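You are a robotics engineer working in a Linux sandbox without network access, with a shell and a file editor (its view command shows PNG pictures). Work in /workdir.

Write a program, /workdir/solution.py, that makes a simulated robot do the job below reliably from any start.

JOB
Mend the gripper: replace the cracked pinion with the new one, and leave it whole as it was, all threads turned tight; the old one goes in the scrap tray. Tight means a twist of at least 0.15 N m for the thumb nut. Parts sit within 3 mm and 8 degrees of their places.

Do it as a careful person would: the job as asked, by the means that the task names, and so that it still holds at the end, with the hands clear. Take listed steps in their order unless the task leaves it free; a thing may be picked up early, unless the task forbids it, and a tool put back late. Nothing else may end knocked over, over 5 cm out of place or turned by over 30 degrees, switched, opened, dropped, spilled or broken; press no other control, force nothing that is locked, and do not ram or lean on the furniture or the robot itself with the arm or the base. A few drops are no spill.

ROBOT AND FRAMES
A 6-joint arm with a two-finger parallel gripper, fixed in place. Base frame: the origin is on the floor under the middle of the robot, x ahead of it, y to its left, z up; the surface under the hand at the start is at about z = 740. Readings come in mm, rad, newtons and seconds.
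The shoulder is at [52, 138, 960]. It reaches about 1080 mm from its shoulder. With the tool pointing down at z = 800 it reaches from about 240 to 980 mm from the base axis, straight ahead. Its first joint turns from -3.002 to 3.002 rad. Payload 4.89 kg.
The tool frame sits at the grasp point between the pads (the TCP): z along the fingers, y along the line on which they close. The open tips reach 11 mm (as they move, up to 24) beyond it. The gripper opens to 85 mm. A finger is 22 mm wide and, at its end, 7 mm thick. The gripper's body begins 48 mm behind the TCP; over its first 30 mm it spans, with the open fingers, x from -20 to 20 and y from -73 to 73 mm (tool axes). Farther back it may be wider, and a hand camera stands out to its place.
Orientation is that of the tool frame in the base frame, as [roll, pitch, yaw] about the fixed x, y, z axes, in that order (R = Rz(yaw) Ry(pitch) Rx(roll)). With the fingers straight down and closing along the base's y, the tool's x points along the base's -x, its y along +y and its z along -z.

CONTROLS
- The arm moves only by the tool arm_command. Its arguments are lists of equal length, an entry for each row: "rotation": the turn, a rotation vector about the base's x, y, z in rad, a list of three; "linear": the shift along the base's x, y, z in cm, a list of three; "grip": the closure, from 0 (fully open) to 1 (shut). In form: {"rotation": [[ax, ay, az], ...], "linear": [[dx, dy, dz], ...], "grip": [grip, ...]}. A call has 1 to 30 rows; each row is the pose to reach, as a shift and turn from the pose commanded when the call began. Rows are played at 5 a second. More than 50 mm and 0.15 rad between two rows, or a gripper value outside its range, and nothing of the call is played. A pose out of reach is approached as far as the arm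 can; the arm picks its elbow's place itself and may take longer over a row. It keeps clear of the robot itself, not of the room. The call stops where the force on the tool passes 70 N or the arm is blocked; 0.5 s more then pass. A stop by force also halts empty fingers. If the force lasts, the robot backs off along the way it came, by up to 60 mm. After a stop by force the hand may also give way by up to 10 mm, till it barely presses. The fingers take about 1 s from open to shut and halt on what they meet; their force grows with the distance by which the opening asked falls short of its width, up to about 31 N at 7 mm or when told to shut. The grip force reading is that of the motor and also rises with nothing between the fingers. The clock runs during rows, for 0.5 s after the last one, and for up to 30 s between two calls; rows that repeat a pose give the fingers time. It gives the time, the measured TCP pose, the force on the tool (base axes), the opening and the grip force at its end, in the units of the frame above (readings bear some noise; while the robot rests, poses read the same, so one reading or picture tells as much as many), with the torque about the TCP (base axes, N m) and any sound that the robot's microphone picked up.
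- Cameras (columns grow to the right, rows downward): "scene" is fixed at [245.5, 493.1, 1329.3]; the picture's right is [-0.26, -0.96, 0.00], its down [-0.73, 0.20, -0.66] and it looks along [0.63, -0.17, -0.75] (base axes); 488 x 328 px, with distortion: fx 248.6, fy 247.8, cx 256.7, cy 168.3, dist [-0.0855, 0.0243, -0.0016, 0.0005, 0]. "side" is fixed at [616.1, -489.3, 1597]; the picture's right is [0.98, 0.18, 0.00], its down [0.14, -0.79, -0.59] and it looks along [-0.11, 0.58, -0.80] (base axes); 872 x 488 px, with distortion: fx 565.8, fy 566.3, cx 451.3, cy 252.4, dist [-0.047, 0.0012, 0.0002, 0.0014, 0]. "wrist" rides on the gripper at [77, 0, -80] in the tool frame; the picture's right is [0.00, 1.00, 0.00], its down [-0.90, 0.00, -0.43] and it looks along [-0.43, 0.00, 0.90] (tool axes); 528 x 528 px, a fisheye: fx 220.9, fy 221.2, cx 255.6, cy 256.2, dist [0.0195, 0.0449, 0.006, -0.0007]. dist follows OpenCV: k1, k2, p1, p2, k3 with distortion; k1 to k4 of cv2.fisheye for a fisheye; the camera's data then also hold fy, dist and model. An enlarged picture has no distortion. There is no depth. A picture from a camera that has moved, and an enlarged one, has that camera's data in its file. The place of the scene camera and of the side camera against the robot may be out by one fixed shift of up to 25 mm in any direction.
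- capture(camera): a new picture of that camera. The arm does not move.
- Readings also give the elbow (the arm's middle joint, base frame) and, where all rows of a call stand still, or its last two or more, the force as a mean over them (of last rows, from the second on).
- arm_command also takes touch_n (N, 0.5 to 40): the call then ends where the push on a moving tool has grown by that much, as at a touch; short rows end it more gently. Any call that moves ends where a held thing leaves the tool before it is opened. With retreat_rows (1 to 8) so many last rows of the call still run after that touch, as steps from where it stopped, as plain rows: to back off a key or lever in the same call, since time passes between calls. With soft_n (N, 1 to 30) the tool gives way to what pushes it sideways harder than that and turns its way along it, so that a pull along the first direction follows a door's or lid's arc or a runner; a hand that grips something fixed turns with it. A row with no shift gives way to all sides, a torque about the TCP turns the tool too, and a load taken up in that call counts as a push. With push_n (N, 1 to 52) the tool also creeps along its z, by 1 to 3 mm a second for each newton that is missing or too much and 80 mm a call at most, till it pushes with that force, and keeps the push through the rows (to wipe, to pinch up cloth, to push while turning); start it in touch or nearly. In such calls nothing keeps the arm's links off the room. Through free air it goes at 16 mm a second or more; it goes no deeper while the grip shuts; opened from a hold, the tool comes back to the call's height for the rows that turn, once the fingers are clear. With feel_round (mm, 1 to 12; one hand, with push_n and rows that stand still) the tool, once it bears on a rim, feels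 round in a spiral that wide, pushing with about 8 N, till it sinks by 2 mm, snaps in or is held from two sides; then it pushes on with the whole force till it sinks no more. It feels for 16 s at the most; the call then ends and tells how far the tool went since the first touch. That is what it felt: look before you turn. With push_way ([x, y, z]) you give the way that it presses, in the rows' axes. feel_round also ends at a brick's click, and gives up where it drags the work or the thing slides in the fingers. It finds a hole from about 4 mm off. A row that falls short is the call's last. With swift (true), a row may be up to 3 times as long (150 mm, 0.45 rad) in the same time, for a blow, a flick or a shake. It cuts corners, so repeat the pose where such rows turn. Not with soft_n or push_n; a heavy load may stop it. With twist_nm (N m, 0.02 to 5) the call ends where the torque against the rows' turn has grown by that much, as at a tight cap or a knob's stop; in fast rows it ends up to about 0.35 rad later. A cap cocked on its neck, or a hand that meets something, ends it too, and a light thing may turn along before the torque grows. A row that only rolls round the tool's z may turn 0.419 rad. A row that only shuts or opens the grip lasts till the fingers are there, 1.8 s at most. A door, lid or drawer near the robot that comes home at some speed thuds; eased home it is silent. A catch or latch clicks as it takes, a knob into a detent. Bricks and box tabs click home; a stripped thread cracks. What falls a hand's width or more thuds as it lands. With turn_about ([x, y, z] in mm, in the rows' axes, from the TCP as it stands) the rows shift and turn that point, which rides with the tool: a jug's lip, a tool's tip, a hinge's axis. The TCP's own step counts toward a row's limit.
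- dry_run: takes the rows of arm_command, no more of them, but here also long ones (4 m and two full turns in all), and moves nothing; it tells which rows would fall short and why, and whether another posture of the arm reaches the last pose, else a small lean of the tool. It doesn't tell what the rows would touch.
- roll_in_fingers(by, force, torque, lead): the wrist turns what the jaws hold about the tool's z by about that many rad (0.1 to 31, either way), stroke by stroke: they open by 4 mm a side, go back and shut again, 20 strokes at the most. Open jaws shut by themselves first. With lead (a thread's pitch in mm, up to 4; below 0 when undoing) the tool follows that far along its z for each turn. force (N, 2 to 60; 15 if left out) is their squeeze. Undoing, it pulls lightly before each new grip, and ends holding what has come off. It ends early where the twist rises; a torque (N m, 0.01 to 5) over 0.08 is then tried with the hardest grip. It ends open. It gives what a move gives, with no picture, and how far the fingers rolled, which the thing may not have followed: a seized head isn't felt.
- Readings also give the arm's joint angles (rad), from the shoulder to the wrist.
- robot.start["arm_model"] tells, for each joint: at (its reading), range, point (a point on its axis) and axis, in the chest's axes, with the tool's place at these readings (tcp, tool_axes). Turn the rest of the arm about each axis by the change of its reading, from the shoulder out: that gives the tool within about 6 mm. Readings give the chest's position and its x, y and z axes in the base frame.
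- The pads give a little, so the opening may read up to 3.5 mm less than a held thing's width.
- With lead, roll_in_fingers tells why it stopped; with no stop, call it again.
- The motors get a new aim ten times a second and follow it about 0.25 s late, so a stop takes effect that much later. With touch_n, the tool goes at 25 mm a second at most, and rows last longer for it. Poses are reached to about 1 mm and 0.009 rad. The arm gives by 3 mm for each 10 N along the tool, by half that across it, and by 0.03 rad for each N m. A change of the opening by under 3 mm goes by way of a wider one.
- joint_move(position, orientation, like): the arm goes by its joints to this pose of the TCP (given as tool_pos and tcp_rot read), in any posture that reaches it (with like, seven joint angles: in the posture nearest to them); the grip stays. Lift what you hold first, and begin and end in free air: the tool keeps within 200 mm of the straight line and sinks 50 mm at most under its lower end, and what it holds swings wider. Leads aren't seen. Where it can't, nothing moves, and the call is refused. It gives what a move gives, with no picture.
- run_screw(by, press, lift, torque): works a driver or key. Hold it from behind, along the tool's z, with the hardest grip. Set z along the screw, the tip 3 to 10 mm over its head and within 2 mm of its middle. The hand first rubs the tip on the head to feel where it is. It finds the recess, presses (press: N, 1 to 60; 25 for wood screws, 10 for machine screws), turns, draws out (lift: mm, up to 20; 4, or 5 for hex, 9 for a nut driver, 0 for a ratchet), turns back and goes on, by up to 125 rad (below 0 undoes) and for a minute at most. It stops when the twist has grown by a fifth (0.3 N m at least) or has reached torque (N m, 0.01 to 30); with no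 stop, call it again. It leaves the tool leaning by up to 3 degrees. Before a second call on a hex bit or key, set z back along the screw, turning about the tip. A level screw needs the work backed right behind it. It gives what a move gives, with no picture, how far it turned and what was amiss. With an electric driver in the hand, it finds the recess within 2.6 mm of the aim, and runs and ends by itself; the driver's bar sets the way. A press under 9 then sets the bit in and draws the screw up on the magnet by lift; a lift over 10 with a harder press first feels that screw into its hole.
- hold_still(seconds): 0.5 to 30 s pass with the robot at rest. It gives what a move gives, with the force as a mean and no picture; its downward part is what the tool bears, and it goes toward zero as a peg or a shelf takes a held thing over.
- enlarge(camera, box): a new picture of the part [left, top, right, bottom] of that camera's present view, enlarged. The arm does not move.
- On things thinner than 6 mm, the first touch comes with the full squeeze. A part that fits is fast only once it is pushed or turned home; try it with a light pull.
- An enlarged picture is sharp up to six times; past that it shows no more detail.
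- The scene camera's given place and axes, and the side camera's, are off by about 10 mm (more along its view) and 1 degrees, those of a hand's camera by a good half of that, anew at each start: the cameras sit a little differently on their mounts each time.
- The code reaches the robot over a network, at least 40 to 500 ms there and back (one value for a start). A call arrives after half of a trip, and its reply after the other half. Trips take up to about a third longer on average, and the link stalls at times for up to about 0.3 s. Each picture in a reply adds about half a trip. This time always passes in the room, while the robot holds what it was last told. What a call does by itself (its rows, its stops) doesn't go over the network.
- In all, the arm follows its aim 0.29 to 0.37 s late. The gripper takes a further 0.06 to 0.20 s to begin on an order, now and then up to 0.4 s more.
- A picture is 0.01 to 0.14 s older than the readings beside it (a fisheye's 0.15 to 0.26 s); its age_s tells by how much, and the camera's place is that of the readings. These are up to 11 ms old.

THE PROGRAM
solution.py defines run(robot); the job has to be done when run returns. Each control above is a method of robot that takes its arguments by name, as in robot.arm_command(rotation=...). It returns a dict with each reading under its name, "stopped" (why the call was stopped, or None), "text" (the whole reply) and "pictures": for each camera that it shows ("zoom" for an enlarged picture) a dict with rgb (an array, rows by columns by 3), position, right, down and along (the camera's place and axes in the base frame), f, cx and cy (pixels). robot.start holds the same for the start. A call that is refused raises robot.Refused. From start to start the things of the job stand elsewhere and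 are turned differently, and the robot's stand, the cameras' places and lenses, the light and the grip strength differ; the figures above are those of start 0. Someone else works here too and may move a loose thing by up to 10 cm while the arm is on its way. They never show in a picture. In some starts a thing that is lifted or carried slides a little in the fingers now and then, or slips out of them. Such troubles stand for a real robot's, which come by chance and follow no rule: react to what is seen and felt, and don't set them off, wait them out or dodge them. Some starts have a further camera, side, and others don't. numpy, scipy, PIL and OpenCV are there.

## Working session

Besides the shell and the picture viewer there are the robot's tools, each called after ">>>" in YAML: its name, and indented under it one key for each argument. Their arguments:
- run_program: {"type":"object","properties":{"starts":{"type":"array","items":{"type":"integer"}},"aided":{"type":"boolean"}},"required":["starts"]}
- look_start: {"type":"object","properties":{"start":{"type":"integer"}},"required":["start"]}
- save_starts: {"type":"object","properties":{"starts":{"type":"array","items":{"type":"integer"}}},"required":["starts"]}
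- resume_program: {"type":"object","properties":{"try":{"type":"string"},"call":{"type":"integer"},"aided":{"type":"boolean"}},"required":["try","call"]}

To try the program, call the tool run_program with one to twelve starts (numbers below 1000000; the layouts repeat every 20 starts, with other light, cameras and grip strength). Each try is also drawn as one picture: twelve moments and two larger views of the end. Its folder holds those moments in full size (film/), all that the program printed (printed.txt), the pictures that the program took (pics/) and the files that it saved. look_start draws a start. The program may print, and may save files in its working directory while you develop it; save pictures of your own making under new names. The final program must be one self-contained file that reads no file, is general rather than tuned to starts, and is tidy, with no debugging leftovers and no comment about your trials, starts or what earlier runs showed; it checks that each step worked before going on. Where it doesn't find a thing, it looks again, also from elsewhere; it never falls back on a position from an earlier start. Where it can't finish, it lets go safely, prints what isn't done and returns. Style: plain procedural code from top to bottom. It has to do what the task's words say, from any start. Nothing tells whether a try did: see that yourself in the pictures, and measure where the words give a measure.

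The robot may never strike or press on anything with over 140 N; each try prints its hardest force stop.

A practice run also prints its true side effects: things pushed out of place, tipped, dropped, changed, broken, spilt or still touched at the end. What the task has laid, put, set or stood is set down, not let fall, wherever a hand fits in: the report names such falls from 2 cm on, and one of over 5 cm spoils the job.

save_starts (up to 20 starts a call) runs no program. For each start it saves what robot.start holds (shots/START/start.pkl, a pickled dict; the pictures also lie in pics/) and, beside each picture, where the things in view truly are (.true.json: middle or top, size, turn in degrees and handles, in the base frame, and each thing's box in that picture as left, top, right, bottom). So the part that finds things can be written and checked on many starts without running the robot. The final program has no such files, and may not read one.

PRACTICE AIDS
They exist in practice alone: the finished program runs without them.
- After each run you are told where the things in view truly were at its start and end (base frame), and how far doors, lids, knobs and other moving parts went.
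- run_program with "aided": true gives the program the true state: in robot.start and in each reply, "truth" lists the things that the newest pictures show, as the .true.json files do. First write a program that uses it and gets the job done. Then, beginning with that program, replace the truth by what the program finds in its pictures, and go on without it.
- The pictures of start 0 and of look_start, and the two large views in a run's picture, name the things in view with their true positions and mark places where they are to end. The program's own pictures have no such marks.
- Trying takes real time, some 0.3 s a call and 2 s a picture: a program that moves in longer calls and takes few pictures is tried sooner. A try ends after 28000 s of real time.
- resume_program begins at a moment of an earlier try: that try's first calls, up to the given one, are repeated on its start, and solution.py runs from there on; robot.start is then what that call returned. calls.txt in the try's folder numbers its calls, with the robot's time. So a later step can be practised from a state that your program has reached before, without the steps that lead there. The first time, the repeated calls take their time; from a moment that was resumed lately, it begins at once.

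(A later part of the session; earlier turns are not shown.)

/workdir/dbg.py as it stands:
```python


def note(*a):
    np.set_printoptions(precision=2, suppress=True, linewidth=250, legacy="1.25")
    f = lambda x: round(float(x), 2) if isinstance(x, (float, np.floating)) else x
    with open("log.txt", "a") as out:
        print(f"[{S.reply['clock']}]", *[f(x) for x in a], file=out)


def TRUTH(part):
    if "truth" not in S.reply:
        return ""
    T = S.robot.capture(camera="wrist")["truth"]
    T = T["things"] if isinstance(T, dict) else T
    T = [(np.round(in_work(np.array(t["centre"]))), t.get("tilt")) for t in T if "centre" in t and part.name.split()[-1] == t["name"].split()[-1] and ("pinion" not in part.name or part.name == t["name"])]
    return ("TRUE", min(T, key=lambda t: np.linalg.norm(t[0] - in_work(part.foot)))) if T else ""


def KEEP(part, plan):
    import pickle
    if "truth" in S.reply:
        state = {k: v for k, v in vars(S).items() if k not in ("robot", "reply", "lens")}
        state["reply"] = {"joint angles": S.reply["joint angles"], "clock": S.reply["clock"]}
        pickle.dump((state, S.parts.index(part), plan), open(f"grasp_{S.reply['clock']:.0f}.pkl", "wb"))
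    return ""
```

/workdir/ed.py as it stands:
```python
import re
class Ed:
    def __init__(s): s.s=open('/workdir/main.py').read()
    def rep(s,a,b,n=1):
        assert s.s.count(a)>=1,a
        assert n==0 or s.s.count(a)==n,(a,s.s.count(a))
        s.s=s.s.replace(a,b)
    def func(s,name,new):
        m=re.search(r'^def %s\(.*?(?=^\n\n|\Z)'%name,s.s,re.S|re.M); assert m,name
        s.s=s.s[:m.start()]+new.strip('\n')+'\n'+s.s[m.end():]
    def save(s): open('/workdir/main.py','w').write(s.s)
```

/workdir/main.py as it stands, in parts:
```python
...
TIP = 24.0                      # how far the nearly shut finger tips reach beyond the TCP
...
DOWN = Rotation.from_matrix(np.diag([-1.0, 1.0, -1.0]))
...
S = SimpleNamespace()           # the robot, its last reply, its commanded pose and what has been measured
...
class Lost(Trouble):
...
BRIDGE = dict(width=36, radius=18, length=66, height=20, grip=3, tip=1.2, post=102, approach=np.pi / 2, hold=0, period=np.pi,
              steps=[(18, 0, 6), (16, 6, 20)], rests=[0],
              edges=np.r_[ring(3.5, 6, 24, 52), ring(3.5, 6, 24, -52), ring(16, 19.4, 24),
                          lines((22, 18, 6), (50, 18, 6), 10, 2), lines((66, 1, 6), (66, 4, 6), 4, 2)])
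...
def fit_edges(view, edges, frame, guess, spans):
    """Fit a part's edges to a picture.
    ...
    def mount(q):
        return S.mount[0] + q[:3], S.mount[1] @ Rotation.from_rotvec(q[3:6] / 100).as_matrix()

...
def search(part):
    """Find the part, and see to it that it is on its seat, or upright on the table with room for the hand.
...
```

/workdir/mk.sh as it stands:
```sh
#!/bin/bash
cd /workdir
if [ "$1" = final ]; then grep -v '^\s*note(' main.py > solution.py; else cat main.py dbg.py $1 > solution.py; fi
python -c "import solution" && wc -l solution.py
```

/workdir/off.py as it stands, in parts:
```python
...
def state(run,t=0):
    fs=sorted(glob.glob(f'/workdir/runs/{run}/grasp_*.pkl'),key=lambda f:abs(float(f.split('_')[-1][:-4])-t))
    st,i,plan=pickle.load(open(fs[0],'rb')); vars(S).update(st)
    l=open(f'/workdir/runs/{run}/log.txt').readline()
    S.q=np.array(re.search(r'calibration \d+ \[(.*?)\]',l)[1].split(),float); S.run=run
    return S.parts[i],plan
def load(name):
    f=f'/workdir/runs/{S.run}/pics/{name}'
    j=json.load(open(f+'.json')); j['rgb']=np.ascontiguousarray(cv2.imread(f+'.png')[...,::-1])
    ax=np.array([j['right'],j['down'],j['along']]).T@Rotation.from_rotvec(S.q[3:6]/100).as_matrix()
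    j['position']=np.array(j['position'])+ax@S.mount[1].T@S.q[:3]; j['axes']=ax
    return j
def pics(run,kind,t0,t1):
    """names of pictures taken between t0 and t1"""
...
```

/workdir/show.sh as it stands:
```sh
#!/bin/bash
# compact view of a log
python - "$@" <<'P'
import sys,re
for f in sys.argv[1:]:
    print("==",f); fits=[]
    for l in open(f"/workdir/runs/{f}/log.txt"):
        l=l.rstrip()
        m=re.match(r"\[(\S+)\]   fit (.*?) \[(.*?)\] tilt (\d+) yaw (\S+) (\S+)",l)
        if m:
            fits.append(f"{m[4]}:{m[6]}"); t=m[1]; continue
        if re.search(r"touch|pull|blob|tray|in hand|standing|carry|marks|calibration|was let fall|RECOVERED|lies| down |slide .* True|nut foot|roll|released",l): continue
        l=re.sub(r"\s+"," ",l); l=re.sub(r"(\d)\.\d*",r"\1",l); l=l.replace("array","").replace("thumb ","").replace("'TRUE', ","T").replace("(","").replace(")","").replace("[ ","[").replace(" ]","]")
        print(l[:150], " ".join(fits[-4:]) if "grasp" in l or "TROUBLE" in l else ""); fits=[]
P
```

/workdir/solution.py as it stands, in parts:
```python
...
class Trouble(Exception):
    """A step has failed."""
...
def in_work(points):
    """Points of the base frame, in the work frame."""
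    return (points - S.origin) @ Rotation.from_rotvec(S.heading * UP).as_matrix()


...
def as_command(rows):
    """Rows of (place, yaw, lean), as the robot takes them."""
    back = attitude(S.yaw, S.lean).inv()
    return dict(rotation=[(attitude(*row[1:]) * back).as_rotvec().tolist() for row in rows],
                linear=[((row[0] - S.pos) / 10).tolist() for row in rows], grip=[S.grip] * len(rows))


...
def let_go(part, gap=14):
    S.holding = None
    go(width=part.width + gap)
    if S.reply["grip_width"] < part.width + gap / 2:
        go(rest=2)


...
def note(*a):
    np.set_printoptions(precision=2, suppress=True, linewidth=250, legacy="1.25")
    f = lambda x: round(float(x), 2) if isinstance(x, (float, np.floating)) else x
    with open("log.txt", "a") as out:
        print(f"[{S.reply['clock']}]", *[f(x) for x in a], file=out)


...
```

>>> run_program:
  starts: [32,33,34,35,36,37,38,39,40,41,42,43]

```text
start 32: the program ran to its end; ended at 947 s after 623 calls; force stops 0; side effects: none; picture: runs/029_start32/film.png
truly, at the start (base frame, mm): gripper jaw middle [552.0, 226.0, 815.0], turned -45.0 degrees; gripper jaw middle [594.0, 212.0, 815.0], turned 135.0 degrees; new pinion middle [405.0, 274.0, 752.0], turned 146.0 degrees; bearing bridge middle [573.0, 219.0, 832.0], turned -45.0 degrees; thumb nut middle [536.0, 182.0, 835.0], turned -45.0 degrees; thumb nut middle [610.0, 256.0, 835.0], turned -45.0 degrees; cracked pinion middle [573.0, 219.0, 797.0], turned -45.0 degrees; scrap top [820.0, -28.0, 744.0], turned -48.0 degrees
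truly, at the end (base frame, mm): gripper jaw middle [552.0, 226.0, 815.0], turned -45.0 degrees; gripper jaw middle [594.0, 212.0, 815.0], turned 135.0 degrees; new pinion middle [573.0, 219.0, 797.0], turned 135.0 degrees; bearing bridge middle [573.0, 220.0, 832.0], turned -45.0 degrees; thumb nut middle [536.0, 182.0, 835.0], turned -160.0 degrees; thumb nut middle [610.0, 256.0, 835.0], turned -158.0 degrees; cracked pinion middle [822.0, -29.0, 756.0], turned 0.0 degrees; scrap top [820.0, -28.0, 744.0], turned -48.0 degrees; scrap tray middle [820.0, -28.0, 755.0], turned -48.0 degrees; leaflet middle [882.0, 383.0, 873.0], turned -32.0 degrees
Trying again, as the bearing slipped out of the fingers.
Trying again, as the bearing bridge is not between the fingers.
Done: the new pinion is in, both nuts are tight and the cracked pinion lies in the tray.

start 33: the program ran to its end; ended at 916 s after 529 calls; force stops 0; side effects: none; picture: runs/029_start33/film.png
truly, at the start (base frame, mm): gripper jaw middle [552.0, 226.0, 815.0], turned -45.0 degrees; gripper jaw middle [594.0, 212.0, 815.0], turned 135.0 degrees; new pinion middle [477.0, 334.0, 752.0], turned -176.0 degrees; bearing bridge middle [573.0, 219.0, 832.0], turned -45.0 degrees; thumb nut middle [536.0, 182.0, 835.0], turned -45.0 degrees; thumb nut middle [610.0, 256.0, 835.0], turned -45.0 degrees; cracked pinion middle [573.0, 219.0, 797.0], turned -45.0 degrees; scrap top [820.0, -28.0, 744.0], turned -48.0 degrees; leaflet middle [726.0, 438.0, 873.0], turned -30.0 degrees
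truly, at the end (base frame, mm): gripper jaw middle [552.0, 226.0, 815.0], turned -45.0 degrees; gripper jaw middle [594.0, 212.0, 815.0], turned 135.0 degrees; new pinion middle [573.0, 219.0, 797.0], turned -135.0 degrees; bearing bridge middle [573.0, 220.0, 832.0], turned -45.0 degrees; thumb nut middle [536.0, 182.0, 835.0], turned -158.0 degrees; thumb nut middle [610.0, 256.0, 835.0], turned -160.0 degrees; cracked pinion middle [821.0, -29.0, 756.0], turned -1.0 degrees; scrap top [820.0, -28.0, 744.0], turned -48.0 degrees; scrap tray middle [820.0, -28.0, 755.0], turned -48.0 degrees
Done: the new pinion is in, both nuts are tight and the cracked pinion lies in the tray.

start 34: the program ran to its end; ended at 953 s after 544 calls; force stops 0; side effects: none; picture: runs/029_start34/film.png
truly, at the start (base frame, mm): gripper jaw middle [481.0, 156.0, 815.0], turned -45.0 degrees; gripper jaw middle [523.0, 141.0, 815.0], turned 135.0 degrees; new pinion middle [308.0, 147.0, 752.0], turned -93.0 degrees; bearing bridge middle [502.0, 148.0, 832.0], turned -45.0 degrees; thumb nut middle [465.0, 112.0, 835.0], turned -45.0 degrees; thumb nut middle [539.0, 185.0, 835.0], turned -45.0 degrees; cracked pinion middle [502.0, 148.0, 797.0], turned -45.0 degrees; scrap top [750.0, -99.0, 744.0], turned -48.0 degrees
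truly, at the end (base frame, mm): gripper jaw middle [481.0, 156.0, 815.0], turned -45.0 degrees; gripper jaw middle [523.0, 141.0, 815.0], turned 135.0 degrees; new pinion middle [502.0, 148.0, 797.0], turned -135.0 degrees; bearing bridge middle [502.0, 148.0, 832.0], turned -45.0 degrees; thumb nut middle [465.0, 112.0, 835.0], turned 69.0 degrees; thumb nut middle [539.0, 185.0, 835.0], turned -158.0 degrees; cracked pinion middle [751.0, -100.0, 756.0], turned -8.0 degrees; scrap top [750.0, -99.0, 744.0], turned -48.0 degrees; scrap tray middle [750.0, -99.0, 755.0], turned -48.0 degrees
Trying again, as the bearing slipped out of the fingers.
Done: the new pinion is in, both nuts are tight and the cracked pinion lies in the tray.

start 35: the program ran to its end; ended at 930 s after 572 calls; force stops 0; side effects: none; picture: runs/029_start35/film.png
truly, at the start (base frame, mm): gripper jaw middle [623.0, 226.0, 815.0], turned -45.0 degrees; gripper jaw middle [664.0, 212.0, 815.0], turned 135.0 degrees; new pinion middle [541.0, 382.0, 752.0], turned -56.0 degrees; bearing bridge middle [644.0, 219.0, 832.0], turned -45.0 degrees; thumb nut middle [607.0, 182.0, 835.0], turned -45.0 degrees; thumb nut middle [680.0, 256.0, 835.0], turned -45.0 degrees; cracked pinion middle [644.0, 219.0, 797.0], turned -45.0 degrees; scrap top [891.0, -28.0, 744.0], turned -48.0 degrees
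truly, at the end (base frame, mm): gripper jaw middle [623.0, 226.0, 815.0], turned -45.0 degrees; gripper jaw middle [664.0, 212.0, 815.0], turned 135.0 degrees; new pinion middle [643.0, 219.0, 797.0], turned -44.0 degrees; bearing bridge middle [644.0, 219.0, 832.0], turned -45.0 degrees; thumb nut middle [607.0, 182.0, 835.0], turned -161.0 degrees; thumb nut middle [680.0, 256.0, 835.0], turned -159.0 degrees; cracked pinion middle [893.0, -29.0, 756.0], turned 0.0 degrees; scrap top [891.0, -28.0, 744.0], turned -48.0 degrees; scrap tray middle [891.0, -28.0, 755.0], turned -48.0 degrees
Done: the new pinion is in, both nuts are tight and the cracked pinion lies in the tray.

start 36: the program ran to its end; ended at 941 s after 564 calls; force stops 0; side effects: none; picture: runs/029_start36/film.png
truly, at the start (base frame, mm): gripper jaw middle [587.0, 120.0, 815.0], turned -45.0 degrees; gripper jaw middle [629.0, 106.0, 815.0], turned 135.0 degrees; new pinion middle [636.0, 286.0, 752.0], turned 67.0 degrees; bearing bridge middle [608.0, 113.0, 832.0], turned -45.0 degrees; thumb nut middle [571.0, 76.0, 835.0], turned -45.0 degrees; thumb nut middle [645.0, 150.0, 835.0], turned -45.0 degrees; cracked pinion middle [608.0, 113.0, 797.0], turned -45.0 degrees; scrap top [856.0, -135.0, 744.0], turned -48.0 degrees
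truly, at the end (base frame, mm): gripper jaw middle [587.0, 120.0, 815.0], turned -45.0 degrees; gripper jaw middle [629.0, 106.0, 815.0], turned 135.0 degrees; new pinion middle [608.0, 113.0, 797.0], turned 45.0 degrees; bearing bridge middle [608.0, 113.0, 832.0], turned -45.0 degrees; thumb nut middle [571.0, 76.0, 835.0], turned -158.0 degrees; thumb nut middle [645.0, 150.0, 835.0], turned -159.0 degrees; cracked pinion middle [856.0, -135.0, 756.0], turned 0.0 degrees; scrap top [856.0, -135.0, 744.0], turned -48.0 degrees; scrap tray middle [856.0, -135.0, 755.0], turned -48.0 degrees; leaflet middle [923.0, 241.0, 873.0], turned -53.0 degrees
Trying again, as the new pinion is not between the fingers.
Done: the new pinion is in, both nuts are tight and the cracked pinion lies in the tray.

start 37: the program ran to its end; ended at 859 s after 544 calls; force stops 0; side effects: none; picture: runs/029_start37/film.png
truly, at the start (base frame, mm): gripper jaw middle [587.0, 262.0, 815.0], turned -45.0 degrees; gripper jaw middle [629.0, 247.0, 815.0], turned 135.0 degrees; new pinion middle [545.0, 105.0, 752.0], turned -82.0 degrees; bearing bridge middle [608.0, 255.0, 832.0], turned -45.0 degrees; thumb nut middle [571.0, 218.0, 835.0], turned -45.0 degrees; thumb nut middle [645.0, 291.0, 835.0], turned -45.0 degrees; cracked pinion middle [608.0, 255.0, 797.0], turned -45.0 degrees; scrap top [856.0, 7.0, 744.0], turned -48.0 degrees
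truly, at the end (base frame, mm): gripper jaw middle [587.0, 262.0, 815.0], turned -45.0 degrees; gripper jaw middle [629.0, 247.0, 815.0], turned 135.0 degrees; new pinion middle [608.0, 255.0, 797.0], turned -44.0 degrees; bearing bridge middle [608.0, 254.0, 832.0], turned -45.0 degrees; thumb nut middle [571.0, 218.0, 835.0], turned -162.0 degrees; thumb nut middle [645.0, 291.0, 835.0], turned -161.0 degrees; cracked pinion middle [856.0, 7.0, 756.0], turned 0.0 degrees; scrap top [856.0, 7.0, 744.0], turned -48.0 degrees; scrap tray middle [856.0, 7.0, 755.0], turned -48.0 degrees
Done: the new pinion is in, both nuts are tight and the cracked pinion lies in the tray.

start 38: the program ran to its end; ended at 914 s after 579 calls; force stops 0; side effects: none; picture: runs/029_start38/film.png
truly, at the start (base frame, mm): gripper jaw middle [623.0, 297.0, 815.0], turned -45.0 degrees; gripper jaw middle [664.0, 282.0, 815.0], turned 135.0 degrees; new pinion middle [556.0, 401.0, 752.0], turned 85.0 degrees; bearing bridge middle [644.0, 290.0, 832.0], turned -45.0 degrees; thumb nut middle [607.0, 253.0, 835.0], turned -45.0 degrees; thumb nut middle [680.0, 327.0, 835.0], turned -45.0 degrees; cracked pinion middle [644.0, 290.0, 797.0], turned -45.0 degrees; scrap top [891.0, 42.0, 744.0], turned -48.0 degrees; leaflet middle [797.0, 492.0, 873.0], turned -47.0 degrees; scrap tray middle [891.0, 42.0, 755.0], turned -48.0 degrees
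truly, at the end (base frame, mm): gripper jaw middle [623.0, 297.0, 815.0], turned -45.0 degrees; gripper jaw middle [664.0, 282.0, 815.0], turned 135.0 degrees; new pinion middle [643.0, 290.0, 797.0], turned 137.0 degrees; bearing bridge middle [644.0, 289.0, 832.0], turned -45.0 degrees; thumb nut middle [607.0, 253.0, 835.0], turned -163.0 degrees; thumb nut middle [680.0, 327.0, 835.0], turned -162.0 degrees; cracked pinion middle [892.0, 42.0, 756.0], turned 0.0 degrees; scrap top [891.0, 42.0, 744.0], turned -48.0 degrees; scrap tray middle [891.0, 42.0, 755.0], turned -48.0 degrees
Trying again, as the bearing bridge is not between the fingers.
Done: the new pinion is in, both nuts are tight and the cracked pinion lies in the tray.

start 39: the program ran to its end; ended at 961 s after 552 calls; force stops 0; side effects: none; picture: runs/029_start39/film.png
truly, at the start (base frame, mm): gripper jaw middle [517.0, 262.0, 815.0], turned -45.0 degrees; gripper jaw middle [558.0, 247.0, 815.0], turned 135.0 degrees; new pinion middle [407.0, 345.0, 752.0], turned -39.0 degrees; spacer bush middle [537.0, 255.0, 815.0], turned -45.0 degrees; bearing bridge middle [537.0, 255.0, 832.0], turned -45.0 degrees; thumb nut middle [501.0, 218.0, 835.0], turned -45.0 degrees; thumb nut middle [574.0, 291.0, 835.0], turned -45.0 degrees; cracked pinion middle [537.0, 255.0, 797.0], turned -45.0 degrees; scrap top [785.0, 7.0, 744.0], turned -48.0 degrees
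truly, at the end (base frame, mm): gripper jaw middle [517.0, 262.0, 815.0], turned -45.0 degrees; gripper jaw middle [558.0, 247.0, 815.0], turned 135.0 degrees; new pinion middle [538.0, 255.0, 797.0], turned -45.0 degrees; spacer bush middle [537.0, 255.0, 815.0], turned -45.0 degrees; bearing bridge middle [537.0, 255.0, 832.0], turned -45.0 degrees; thumb nut middle [501.0, 218.0, 835.0], turned -159.0 degrees; thumb nut middle [574.0, 291.0, 835.0], turned -159.0 degrees; cracked pinion middle [786.0, 7.0, 756.0], turned 0.0 degrees; scrap top [785.0, 7.0, 744.0], turned -48.0 degrees; scrap tray middle [785.0, 7.0, 755.0], turned -48.0 degrees; leaflet middle [823.0, 345.0, 873.0], turned -34.0 degrees
Done: the new pinion is in, both nuts are tight and the cracked pinion lies in the tray.

start 40: the program ran to its end; ended at 994 s after 549 calls; force stops 0; side effects: none; picture: runs/029_start40/film.png
truly, at the start (base frame, mm): gripper jaw middle [552.0, 156.0, 815.0], turned -45.0 degrees; gripper jaw middle [594.0, 141.0, 815.0], turned 135.0 degrees; new pinion middle [323.0, 320.0, 752.0], turned -69.0 degrees; bearing bridge middle [573.0, 148.0, 832.0], turned -45.0 degrees; thumb nut middle [536.0, 112.0, 835.0], turned -45.0 degrees; thumb nut middle [610.0, 185.0, 835.0], turned -45.0 degrees; cracked pinion middle [573.0, 148.0, 797.0], turned -45.0 degrees; scrap top [820.0, -99.0, 744.0], turned -48.0 degrees
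truly, at the end (base frame, mm): gripper jaw middle [552.0, 156.0, 815.0], turned -45.0 degrees; gripper jaw middle [594.0, 141.0, 815.0], turned 135.0 degrees; new pinion middle [572.0, 148.0, 797.0], turned -45.0 degrees; bearing bridge middle [573.0, 148.0, 832.0], turned -45.0 degrees; thumb nut middle [536.0, 112.0, 835.0], turned -158.0 degrees; thumb nut middle [610.0, 185.0, 835.0], turned -156.0 degrees; cracked pinion middle [821.0, -100.0, 756.0], turned 0.0 degrees; scrap top [820.0, -99.0, 744.0], turned -48.0 degrees; scrap tray middle [820.0, -99.0, 755.0], turned -48.0 degrees
Done: the new pinion is in, both nuts are tight and the cracked pinion lies in the tray.

start 41: the program ran to its end; ended at 884 s after 546 calls; force stops 0; side effects: none; picture: runs/029_start41/film.png
truly, at the start (base frame, mm): gripper jaw middle [517.0, 262.0, 815.0], turned -45.0 degrees; gripper jaw middle [558.0, 247.0, 815.0], turned 135.0 degrees; new pinion middle [484.0, 447.0, 752.0], turned -109.0 degrees; bearing bridge middle [537.0, 254.0, 832.0], turned -45.0 degrees; thumb nut middle [501.0, 218.0, 835.0], turned -45.0 degrees; thumb nut middle [574.0, 291.0, 835.0], turned -45.0 degrees; cracked pinion middle [537.0, 254.0, 797.0], turned -45.0 degrees; scrap top [785.0, 7.0, 744.0], turned -48.0 degrees; scrap tray middle [785.0, 7.0, 755.0], turned -48.0 degrees
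truly, at the end (base frame, mm): gripper jaw middle [517.0, 262.0, 815.0], turned -45.0 degrees; gripper jaw middle [558.0, 247.0, 815.0], turned 135.0 degrees; new pinion middle [537.0, 254.0, 797.0], turned -134.0 degrees; bearing bridge middle [537.0, 254.0, 832.0], turned -45.0 degrees; thumb nut middle [501.0, 218.0, 835.0], turned -158.0 degrees; thumb nut middle [574.0, 291.0, 835.0], turned -160.0 degrees; cracked pinion middle [786.0, 7.0, 756.0], turned 0.0 degrees; scrap top [785.0, 7.0, 744.0], turned -48.0 degrees; scrap tray middle [785.0, 7.0, 755.0], turned -48.0 degrees; leaflet middle [755.0, 418.0, 873.0], turned -40.0 degrees
Done: the new pinion is in, both nuts are tight and the cracked pinion lies in the tray.

start 42: the program ran to its end; ended at 925 s after 555 calls; force stops 0; side effects: none; picture: runs/029_start42/film.png
truly, at the start (base frame, mm): gripper jaw middle [623.0, 156.0, 815.0], turned -45.0 degrees; gripper jaw middle [664.0, 141.0, 815.0], turned 135.0 degrees; new pinion middle [416.0, 362.0, 752.0], turned -157.0 degrees; bearing bridge middle [643.0, 148.0, 832.0], turned -45.0 degrees; thumb nut middle [607.0, 112.0, 835.0], turned -45.0 degrees; thumb nut middle [680.0, 185.0, 835.0], turned -45.0 degrees; cracked pinion middle [643.0, 148.0, 797.0], turned -45.0 degrees; scrap top [891.0, -99.0, 744.0], turned -48.0 degrees
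truly, at the end (base frame, mm): gripper jaw middle [623.0, 156.0, 815.0], turned -45.0 degrees; gripper jaw middle [664.0, 141.0, 815.0], turned 135.0 degrees; new pinion middle [644.0, 148.0, 797.0], turned -135.0 degrees; bearing bridge middle [643.0, 149.0, 832.0], turned -45.0 degrees; thumb nut middle [607.0, 112.0, 835.0], turned -155.0 degrees; thumb nut middle [680.0, 185.0, 835.0], turned -158.0 degrees; cracked pinion middle [891.0, -99.0, 756.0], turned 0.0 degrees; scrap top [891.0, -99.0, 744.0], turned -48.0 degrees; scrap tray middle [891.0, -99.0, 755.0], turned -48.0 degrees
Done: the new pinion is in, both nuts are tight and the cracked pinion lies in the tray.

start 43: the program ran to its end; ended at 927 s after 580 calls; force stops 0; side effects: none; picture: runs/029_start43/film.png
truly, at the start (base frame, mm): gripper jaw middle [658.0, 120.0, 815.0], turned -45.0 degrees; gripper jaw middle [700.0, 106.0, 815.0], turned 135.0 degrees; new pinion middle [386.0, 324.0, 752.0], turned 114.0 degrees; bearing bridge middle [679.0, 113.0, 832.0], turned -45.0 degrees; thumb nut middle [642.0, 76.0, 835.0], turned -45.0 degrees; thumb nut middle [716.0, 150.0, 835.0], turned -45.0 degrees; cracked pinion middle [679.0, 113.0, 797.0], turned -45.0 degrees; scrap top [926.0, -135.0, 744.0], turned -48.0 degrees
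truly, at the end (base frame, mm): gripper jaw middle [658.0, 120.0, 815.0], turned -45.0 degrees; gripper jaw middle [700.0, 106.0, 815.0], turned 135.0 degrees; new pinion middle [679.0, 113.0, 797.0], turned 135.0 degrees; bearing bridge middle [679.0, 113.0, 832.0], turned -45.0 degrees; thumb nut middle [642.0, 76.0, 835.0], turned -163.0 degrees; thumb nut middle [716.0, 150.0, 835.0], turned -159.0 degrees; cracked pinion middle [927.0, -135.0, 756.0], turned 0.0 degrees; scrap top [926.0, -135.0, 744.0], turned -48.0 degrees; scrap tray middle [926.0, -135.0, 755.0], turned -48.0 degrees
Trying again, as the new pinion is not between the fingers.
Done: the new pinion is in, both nuts are tight and the cracked pinion lies in the tray.
```

```bash
cd /workdir; cp main.py main_029.py; ./show.sh 029_start32 029_start34 029_start36 029_start38 029_start43 | grep -v dry; grep -E "near thumb nut|roll|nut foot" runs/029_start34/log.txt | grep -v fit | cut -c1-140 | tail -14
```

```text
== 029_start32
[49] grasp new pinion [-157 -80 -0] 0 [56, 0 , 0], 0, 10 
[339] stop stopped in row 5: the held thing left the tool; the commanded pose is now the measured one [0 0 121] 0 [] 
[339] TROUBLE the bearing slipped out of the fingers [0 0 121] 
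[595] missed 0 
[597] TROUBLE the bearing bridge is not between the fingers [169 -6 25] 
[616] grasp bearing bridge [176 -84 0] 0 [90, 0 , 0], 0, 10 
[774] stop stopped in row 10: the torque grew by the amount asked; the commanded pose is now the measured one [0 -51 114] 25 [] 
[907] stop stopped in row 10: the torque grew by the amount asked; the commanded pose is now the measured one [-0 52 114] 26 [] 
== 029_start34
[55] grasp new pinion [-136 -137 -0] 0 [86, 0 , 0], 0, 10 
[390] stop stopped in row 17: the held thing left the tool; the commanded pose is now the measured one [-64 84 60] 0 [] 
[390] TROUBLE the bearing slipped out of the fingers [-64 84 60] 
[412] grasp bearing [-39 85 0] 0 [105, 0, 0], 0, 4 
[764] stop stopped in row 10: the torque grew by the amount asked; the commanded pose is now the measured one [-0 -51 115] 25 [] 
[907] stop stopped in row 10: the torque grew by the amount asked; the commanded pose is now the measured one [0 51 114] 26 [] 
== 029_start36
[50] grasp new pinion [-102 142 0] 0 [67, 0 , 0], 0, 10 
[491] missed 0 
[492] TROUBLE the new pinion is not between the fingers [-103 142 37] 
[506] grasp new pinion [-103 205 0] 0 [66, 0 , 0], 0, 10 
[757] stop stopped in row 10: the torque grew by the amount asked; the commanded pose is now the measured one [-0 -51 114] 26 [] 
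[893] stop stopped in row 10: the torque grew by the amount asked; the commanded pose is now the measured one [-0 51 114] 26 [] 
== 029_start38
[49] grasp new pinion [-140 16 0] 0 [-4, 0 , 0], 0, 10 
[555] missed 0 
[557] TROUBLE the bearing bridge is not between the fingers [172 -6 25] 
[576] grasp bearing bridge [235 50 0] 0 [90, 0, 0], 0, 10 
[715] stop stopped in row 10: the torque grew by the amount asked; the commanded pose is now the measured one [-0 -51 115] 25 [] 
[869] stop stopped in row 10: the torque grew by the amount asked; the commanded pose is now the measured one [1 51 115] 25 [] 
== 029_start43
[50] grasp new pinion [-356 -58 0] 0 [23, 0 , 0], 0, 10 
[476] missed 0 
[477] TROUBLE the new pinion is not between the fingers [-356 -58 37] 
[495] grasp new pinion [-345 -128 0] 0 [28, 0 , 0], 0, 10 
[746] stop stopped in row 10: the torque grew by the amount asked; the commanded pose is now the measured one [-0 -51 114] 26 [] 
[885] stop stopped in row 10: the torque grew by the amount asked; the commanded pose is now the measured one [-0 51 114] 25 [] 
[70.6] standing near thumb nut [0.2  0.42 0.  ] 0.0 0.78 bias [ 0.47 -0.   -0.54] foot [ -0.58 -52.07  88.  ]
[181.6] carry near thumb nut 17 [[0, -52, 111], [0, -61, 111], [-1, -70, 111], [-1, -78, 111], [-2, -87, 108], [-2, -96, 81], [-3, -105, 55]
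[185.9] in hand near thumb nut [0.01 0.44 0.25] 0.0 0.79 | [0.09 0.44 0.18] [-0.1  0. ] 0.79
[192.0] down near thumb nut [  -2.56 -104.9    -0.67]
[662.1] standing near thumb nut [-0.4   0.37  0.  ] 0.0 0.7 bias [ 0.75  0.   -0.92] foot [  -2.64 -105.6    -0.  ]
[664.0] carry near thumb nut 13 [[-3, -106, 40], [-2, -97, 66], [-2, -88, 93], [-1, -79, 111], [-1, -70, 111], [0, -61, 111], [0, -52, 111]]
[667.5] in hand near thumb nut [-0.1   0.03  0.15] 0.0 0.8 | [ 0.25  0.02 -0.12] [-0.43  0.  ] 0.81
[674.5] slide near thumb nut True [ -0.43 -52.37  94.25] [0.4, -0.1, 0.7]
[770.8] in hand near thumb nut [ 0.06  0.38 -0.26] 0.0 0.82 | [ 0.36  0.39 -0.42] [-0.51  0.  ] 0.82
[770.8] nut foot [ -0.28 -52.29  87.93]
[784.6] roll 0.25 0.0 the twist at the wrist rose to the torque asked for
[913.6] nut foot [-0.47 52.09 87.24]
[927.4] roll 0.25 0.12 the twist at the wrist rose to the torque asked for
```

```bash
cd /workdir; cat > stats.py <<'E'
import glob,re,collections,sys
import numpy as np
st=collections.defaultdict(list)
for pat in sys.argv[1:]:
  for f in glob.glob(f'runs/{pat}_*/log.txt'):
    for l in open(f):
        m=re.match(r"\[(\S+)\] standing (.*?) \[(.*?)\] (\S+) (\S+) bias",l)
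        if m: st['stand '+m[2].split()[-1]].append(float(m[5])); st['|dx| '+m[2].split()[-1]].append(-abs(float(m[3].split()[0])))
        m=re.match(r"\[(\S+)\] in hand (.*?) \[(.*?)\] (\S+) (\S+) \|",l)
        if m: st['hand '+m[2].split()[-1]].append(float(m[5]))
        m=re.search(r"calibration (\d+) \[.*?\] (\S+) ERR \[(.*?)\] (\S+) (\S+)",l)
        if m: st['cal n'].append(int(m[1])); st['cal -std'].append(-float(m[2])); st['cal -xy'].append(-np.abs(np.array(m[3].split(),float)).max()); st['cal -z'].append(-abs(float(m[4]))); st['cal -deg'].append(-abs(float(m[5])))
        m=re.search(r"in tray (\S+)",l)
        if m: st['in tray'].append(float(m[1]))
        m=re.search(r"nut foot \[(.*?)\]",l)
        if m: st['-nut z'].append(-float(m[1].split()[2]))
        m=re.search(r"slide (.*?) (True|False) \[(.*?)\]",l)
        if m: st['slide '+m[1].split()[-1]].append(-float(m[3].split()[2]))
for k,v in sorted(st.items()):
    v=np.sort(v); print(k,len(v),v[:6].round(2),'med',np.median(v).round(2),'max',v[-1].round(2))
E
python stats.py 022 029 028
```

```text
-nut z 60 [-88.59 -88.58 -88.57 -88.37 -88.33 -88.33] med -87.85 max -87.24
cal -deg 36 [-0.15 -0.14 -0.12 -0.11 -0.11 -0.1 ] med -0.05 max -0.0
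cal -std 36 [-0.43 -0.4  -0.38 -0.38 -0.37 -0.37] med -0.31 max -0.19
cal -xy 36 [-0.21 -0.16 -0.16 -0.14 -0.13 -0.12] med -0.08 max -0.0
cal -z 36 [-0.58 -0.54 -0.52 -0.51 -0.44 -0.42] med -0.15 max -0.01
cal n 36 [9 9 9 9 9 9] med 9.0 max 9
hand bearing 72 [0.78 0.78 0.78 0.78 0.78 0.79] med 0.81 max 0.85
hand bridge 71 [0.56 0.6  0.6  0.6  0.61 0.61] med 0.66 max 0.74
hand bush 62 [0.7  0.7  0.71 0.71 0.71 0.72] med 0.74 max 0.77
hand nut 192 [0.74 0.75 0.75 0.75 0.76 0.76] med 0.78 max 0.82
hand pinion 70 [0.43 0.43 0.45 0.45 0.45 0.47] med 0.52 max 0.58
in tray 53 [0.61 0.62 0.63 0.63 0.64 0.64] med 0.66 max 0.75
slide bearing 37 [-92.12 -91.91 -91.73 -91.44 -91.16 -91.06] med -81.34 max -79.01
slide bridge 35 [-101.14 -100.49 -100.12  -88.67  -88.39  -82.86] med -82.15 max -81.07
slide bush 32 [-91.83 -91.46 -69.35 -69.32 -69.19 -69.18] med -68.97 max -68.52
slide nut 61 [-101.48  -94.74  -94.62  -94.56  -94.51  -94.5 ] med -94.05 max -93.45
slide pinion 40 [-91.98 -89.86 -89.71 -89.57 -66.39 -65.99] med -44.8 max -42.76
stand bearing 93 [0.75 0.75 0.75 0.77 0.77 0.77] med 0.8 max 0.84
stand bridge 66 [0.44 0.45 0.45 0.46 0.46 0.46] med 0.52 max 0.73
stand bush 78 [0.5  0.52 0.53 0.53 0.53 0.54] med 0.71 max 0.75
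stand nut 132 [0.64 0.64 0.66 0.66 0.67 0.67] med 0.73 max 0.78
stand pinion 61 [0.4  0.41 0.42 0.42 0.42 0.42] med 0.45 max 0.54
|dx| bearing 93 [-1.43 -1.04 -0.95 -0.92 -0.92 -0.87] med -0.33 max -0.01
|dx| bridge 66 [-2.3  -2.16 -1.93 -1.27 -1.15 -1.14] med -0.4 max -0.01
|dx| bush 78 [-1.08 -0.94 -0.9  -0.84 -0.82 -0.82] med -0.31 max -0.01
|dx| nut 132 [-1.57 -1.15 -1.11 -1.09 -1.09 -0.99] med -0.34 max -0.01
|dx| pinion 61 [-1.45 -1.29 -1.05 -0.96 -0.95 -0.94] med -0.39 max -0.03
```

```bash
cd /workdir; cat > t.py <<'E'
from off import *
for run in ("028_start0","028_start2","028_start3","028_start7","028_start9"):
    state(run,0)
    for l in open(f'runs/{run}/log.txt'):
        m=re.match(r"\[(\S+)\] standing bearing bridge",l)
        if m:
            t=float(m[1]); n=pics(run,'zoom',t-1,t+3)[0][1]; v=load(n)
            R=v['axes']@S.mount[1].T; pos=v['position']-R@S.mount[0]; frame=(pos,Rotation.from_matrix(R)*DOWN)
            edges=BRIDGE['edges']
            print(run,t,[round(fit_edges(v,edges,frame,[dx,0,-TIP-1.2,0,0,0],[8,.6,8,0,0,.005])[1],2) for dx in (0,-12,12,-20,20,-40,40,-60,60)],flush=True)
E
timeout 500 python t.py
```

```text
028_start0 329.6 [0.52, 0.28, 0.49, 0.25, 0.34, 0.2, 0.24, 0.2, 0.19]
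028_start0 1064.9 [0.69, 0.69, 0.69, 0.24, 0.39, 0.19, 0.21, 0.19, 0.17]
028_start2 343.4 [0.51, 0.33, 0.51, 0.23, 0.27, 0.15, 0.18, 0.19, 0.2]
028_start2 1256.5 [0.71, 0.71, 0.49, 0.25, 0.26, 0.19, 0.21, 0.19, 0.19]
028_start3 327.9 [0.48, 0.26, 0.47, 0.26, 0.31, 0.15, 0.19, 0.18, 0.21]
028_start3 1002.0 [0.67, 0.67, 0.48, 0.33, 0.27, 0.19, 0.2, 0.21, 0.18]
028_start7 329.3 [0.5, 0.27, 0.5, 0.23, 0.28, 0.14, 0.19, 0.22, 0.24]
028_start7 1114.6 [0.7, 0.7, 0.52, 0.36, 0.26, 0.19, 0.22, 0.21, 0.16]
028_start9 301.9 [0.52, 0.36, 0.49, 0.26, 0.31, 0.18, 0.19, 0.19, 0.18]
028_start9 1034.5 [0.7, 0.7, 0.5, 0.25, 0.28, 0.19, 0.21, 0.2, 0.21]
```

```bash
cd /workdir; python - <<'E'
from ed import Ed
e=Ed()
e.rep('''    if standing:
        guess[2] = part.foot[2] - pos[2]
        part.held, score = fit_edges(view, edges, frame, guess, [8, 0.6, 0, 0, 0, turns])
''','''    if standing:
        if level[1] < 0.32:
            let_go(part)
            raise Trouble(f"the {part.name} is not in the fingers' middle")
        guess[2] = part.foot[2] - pos[2]
        part.held = fit_edges(view, edges, frame, guess, [8, 0.6, 0, 0, 0, turns])[0]
''')
e.rep('''np.degrees(part.held[5]), score, "bias"''','''np.degrees(part.held[5]), level[1], "bias"''')
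e.rep('''    answer = S.robot.dry_run(**as_command(rows))
    note("  dry", in_work(pos), np.degrees(yaw - S.heading), answer["text"])
    return not answer.get("would fall short", "").startswith("row")
''','''    return "would fall short" not in S.robot.dry_run(**as_command(rows))
''')
e.save()
E
./mk.sh final; python -m pyflakes solution.py 2>&1 | head; awk 'length>120' solution.py | wc -l; awk 'length>120 {print FNR": "$0}' solution.py
```

```text
1221 solution.py
python3.13: No module named pyflakes
29
91: NUT = dict(width=26, radius=13, length=13, height=15.3, grip=10.6, tip=3.0, post=102, approach=np.pi / 2, hold=0, period=0,
94: BRIDGE = dict(width=36, radius=18, length=66, height=20, grip=3, tip=1.2, post=102, approach=np.pi / 2, hold=0, period=np.pi,
98: BEARING = dict(width=22, radius=11, length=11, height=9, grip=4.5, tip=1.5, post=92, approach=np.pi / 4, hold=0, period=0,
107:                           lines((15, 2.35, 10), (17.5, 2.05, 10), 2, 12), lines((18.5, 1.8, 10), (20.4, 1.1, 10), 2, 12)])
125:     return max(radius * abs(np.sin(tilt)) + (part.grip - z) * np.cos(tilt) for radius, *ends in part.steps for z in ends)
133:         np.r_[ring(radius, low), ring(radius, high), lines((0, radius, low + 1), (0, radius, high - 1), int(high - low), 1)]
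140:     return np.c_[turn.apply(edges[~hidden, :3] - part.grip * UP) + grip_height(part, tilt) * UP, turn.apply(edges[~hidden, 3:])]
187:         ground = np.maximum(ground, np.minimum(12 + 2 * inside, np.where(in_work(points)[:, 1] > FAR, 270, 26)) * (inside > 0))
235:     rows = [(row[:3], row[3], row[4:]) for row in np.linspace(start, end, 8)[1:]] + [(above, yaw, lean), (pos, yaw, lean)]
482:     density = cv2.GaussianBlur((seen & (blue > 1.5 * green + 5) & (blue > 2.2 * red + 5)).astype(np.float32), (0, 0), 22)
569:     middle = part.foot + (part.foot[2] + part.height / 2 - S.origin[2]) * (part.foot - plan.eye) / (plan.eye - part.foot)[2]
595:         if 0.3 < size < 3.5 and has_colour(part, plan.warmth[cells]) and np.linalg.norm(within_reach(middle) - middle) < 100:
604:     pose, score = fit_edges(view, resting_edges(part, tilt), (foot, turned), [0, 0, 0, 0, 0, part.hold], [span, span, 0, 0, 0, turns])
606:         score -= max(fit_edges(view, ring(part.steps[0][0], part.height), (foot, turned), pose, [0.1, 0, 0, 0, 0, 0])[1] - 0.2, 0)
638:     return accept(part, [fit_place(part, view, place, S.heading, 7, tilt, np.pi if np.sin(tilt) > 0.01 else part.period / 2)
683:             if np.allclose(within_reach(spot + tcp + 150 * UP, rot), spot + tcp + 150 * UP) and headroom(spot + hand, 8, plan) > 0:
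693:     for outline in cv2.findContours(cv2.morphologyEx(mask, cv2.MORPH_CLOSE, np.ones((5, 5))), cv2.RETR_EXTERNAL, cv2.CHAIN_APPROX_SIMPLE)[0]:
819:         return np.concatenate([np.linspace(a, b, int(np.linalg.norm(b - a) / 3) + 2) for a, b in zip(corners, corners[1:])])
828:     return min((spaced([start, *via, end]) for count in range(3) for via in itertools.permutations(corners, count)), key=cost)
834:     underside = Rotation.from_euler("XYZ", part.held[3:]).apply(underside[off_part(part, underside) < 2]) + part.held[:3]
847:     clock = np.r_[0, np.cumsum(np.maximum(np.linalg.norm(steps[:, :3], axis=1) / 13, np.linalg.norm(steps[:, 3:], axis=1) / 0.12))]
891:     return spots[np.argmin(np.linalg.norm(grid, axis=1) + 5 * np.maximum(np.linalg.norm(spots[:, :2], axis=1) - 940, 0))]
899:     inside = (np.abs((places - middle) @ unit(heading)) < 62) & (np.abs((places - middle) @ unit(heading + np.pi / 2)) < 52)
936:         settle(*pose_for(part, start + dx * unit(yaw) + dy * unit(yaw + np.pi / 2), yaw + turn * (part.period == np.pi / 2)))
974:         cost = 4 * left + 2 * abs(lean) + 0.7 * abs(aside) + 0.3 * bool(lean) + 2 / margin + 0.05 * abs(yaw - S.heading - part.approach)
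976:             grasps.append(SimpleNamespace(cost=cost, yaw=yaw, lean=lean, last=last, opening=part.width + gap, margin=margin,
994:     hand = grasp.pos + 3 * UP + attitude(grasp.yaw, grasp.lean * unit(grasp.yaw + np.pi / 2)).apply(hand_outline(grasp.opening))
1009:     spot = free_spot(part, (-230, -70), yaw, grasp.last) if shift is None else np.r_[(part.foot + shift)[:2], S.origin[2]]
1051:         if len(crowd) == 1 and grasp.margin >= 4 and not (part.tilt or grasp.lean or grasp.aside or part.foot[2] > S.origin[2] + 2):
```

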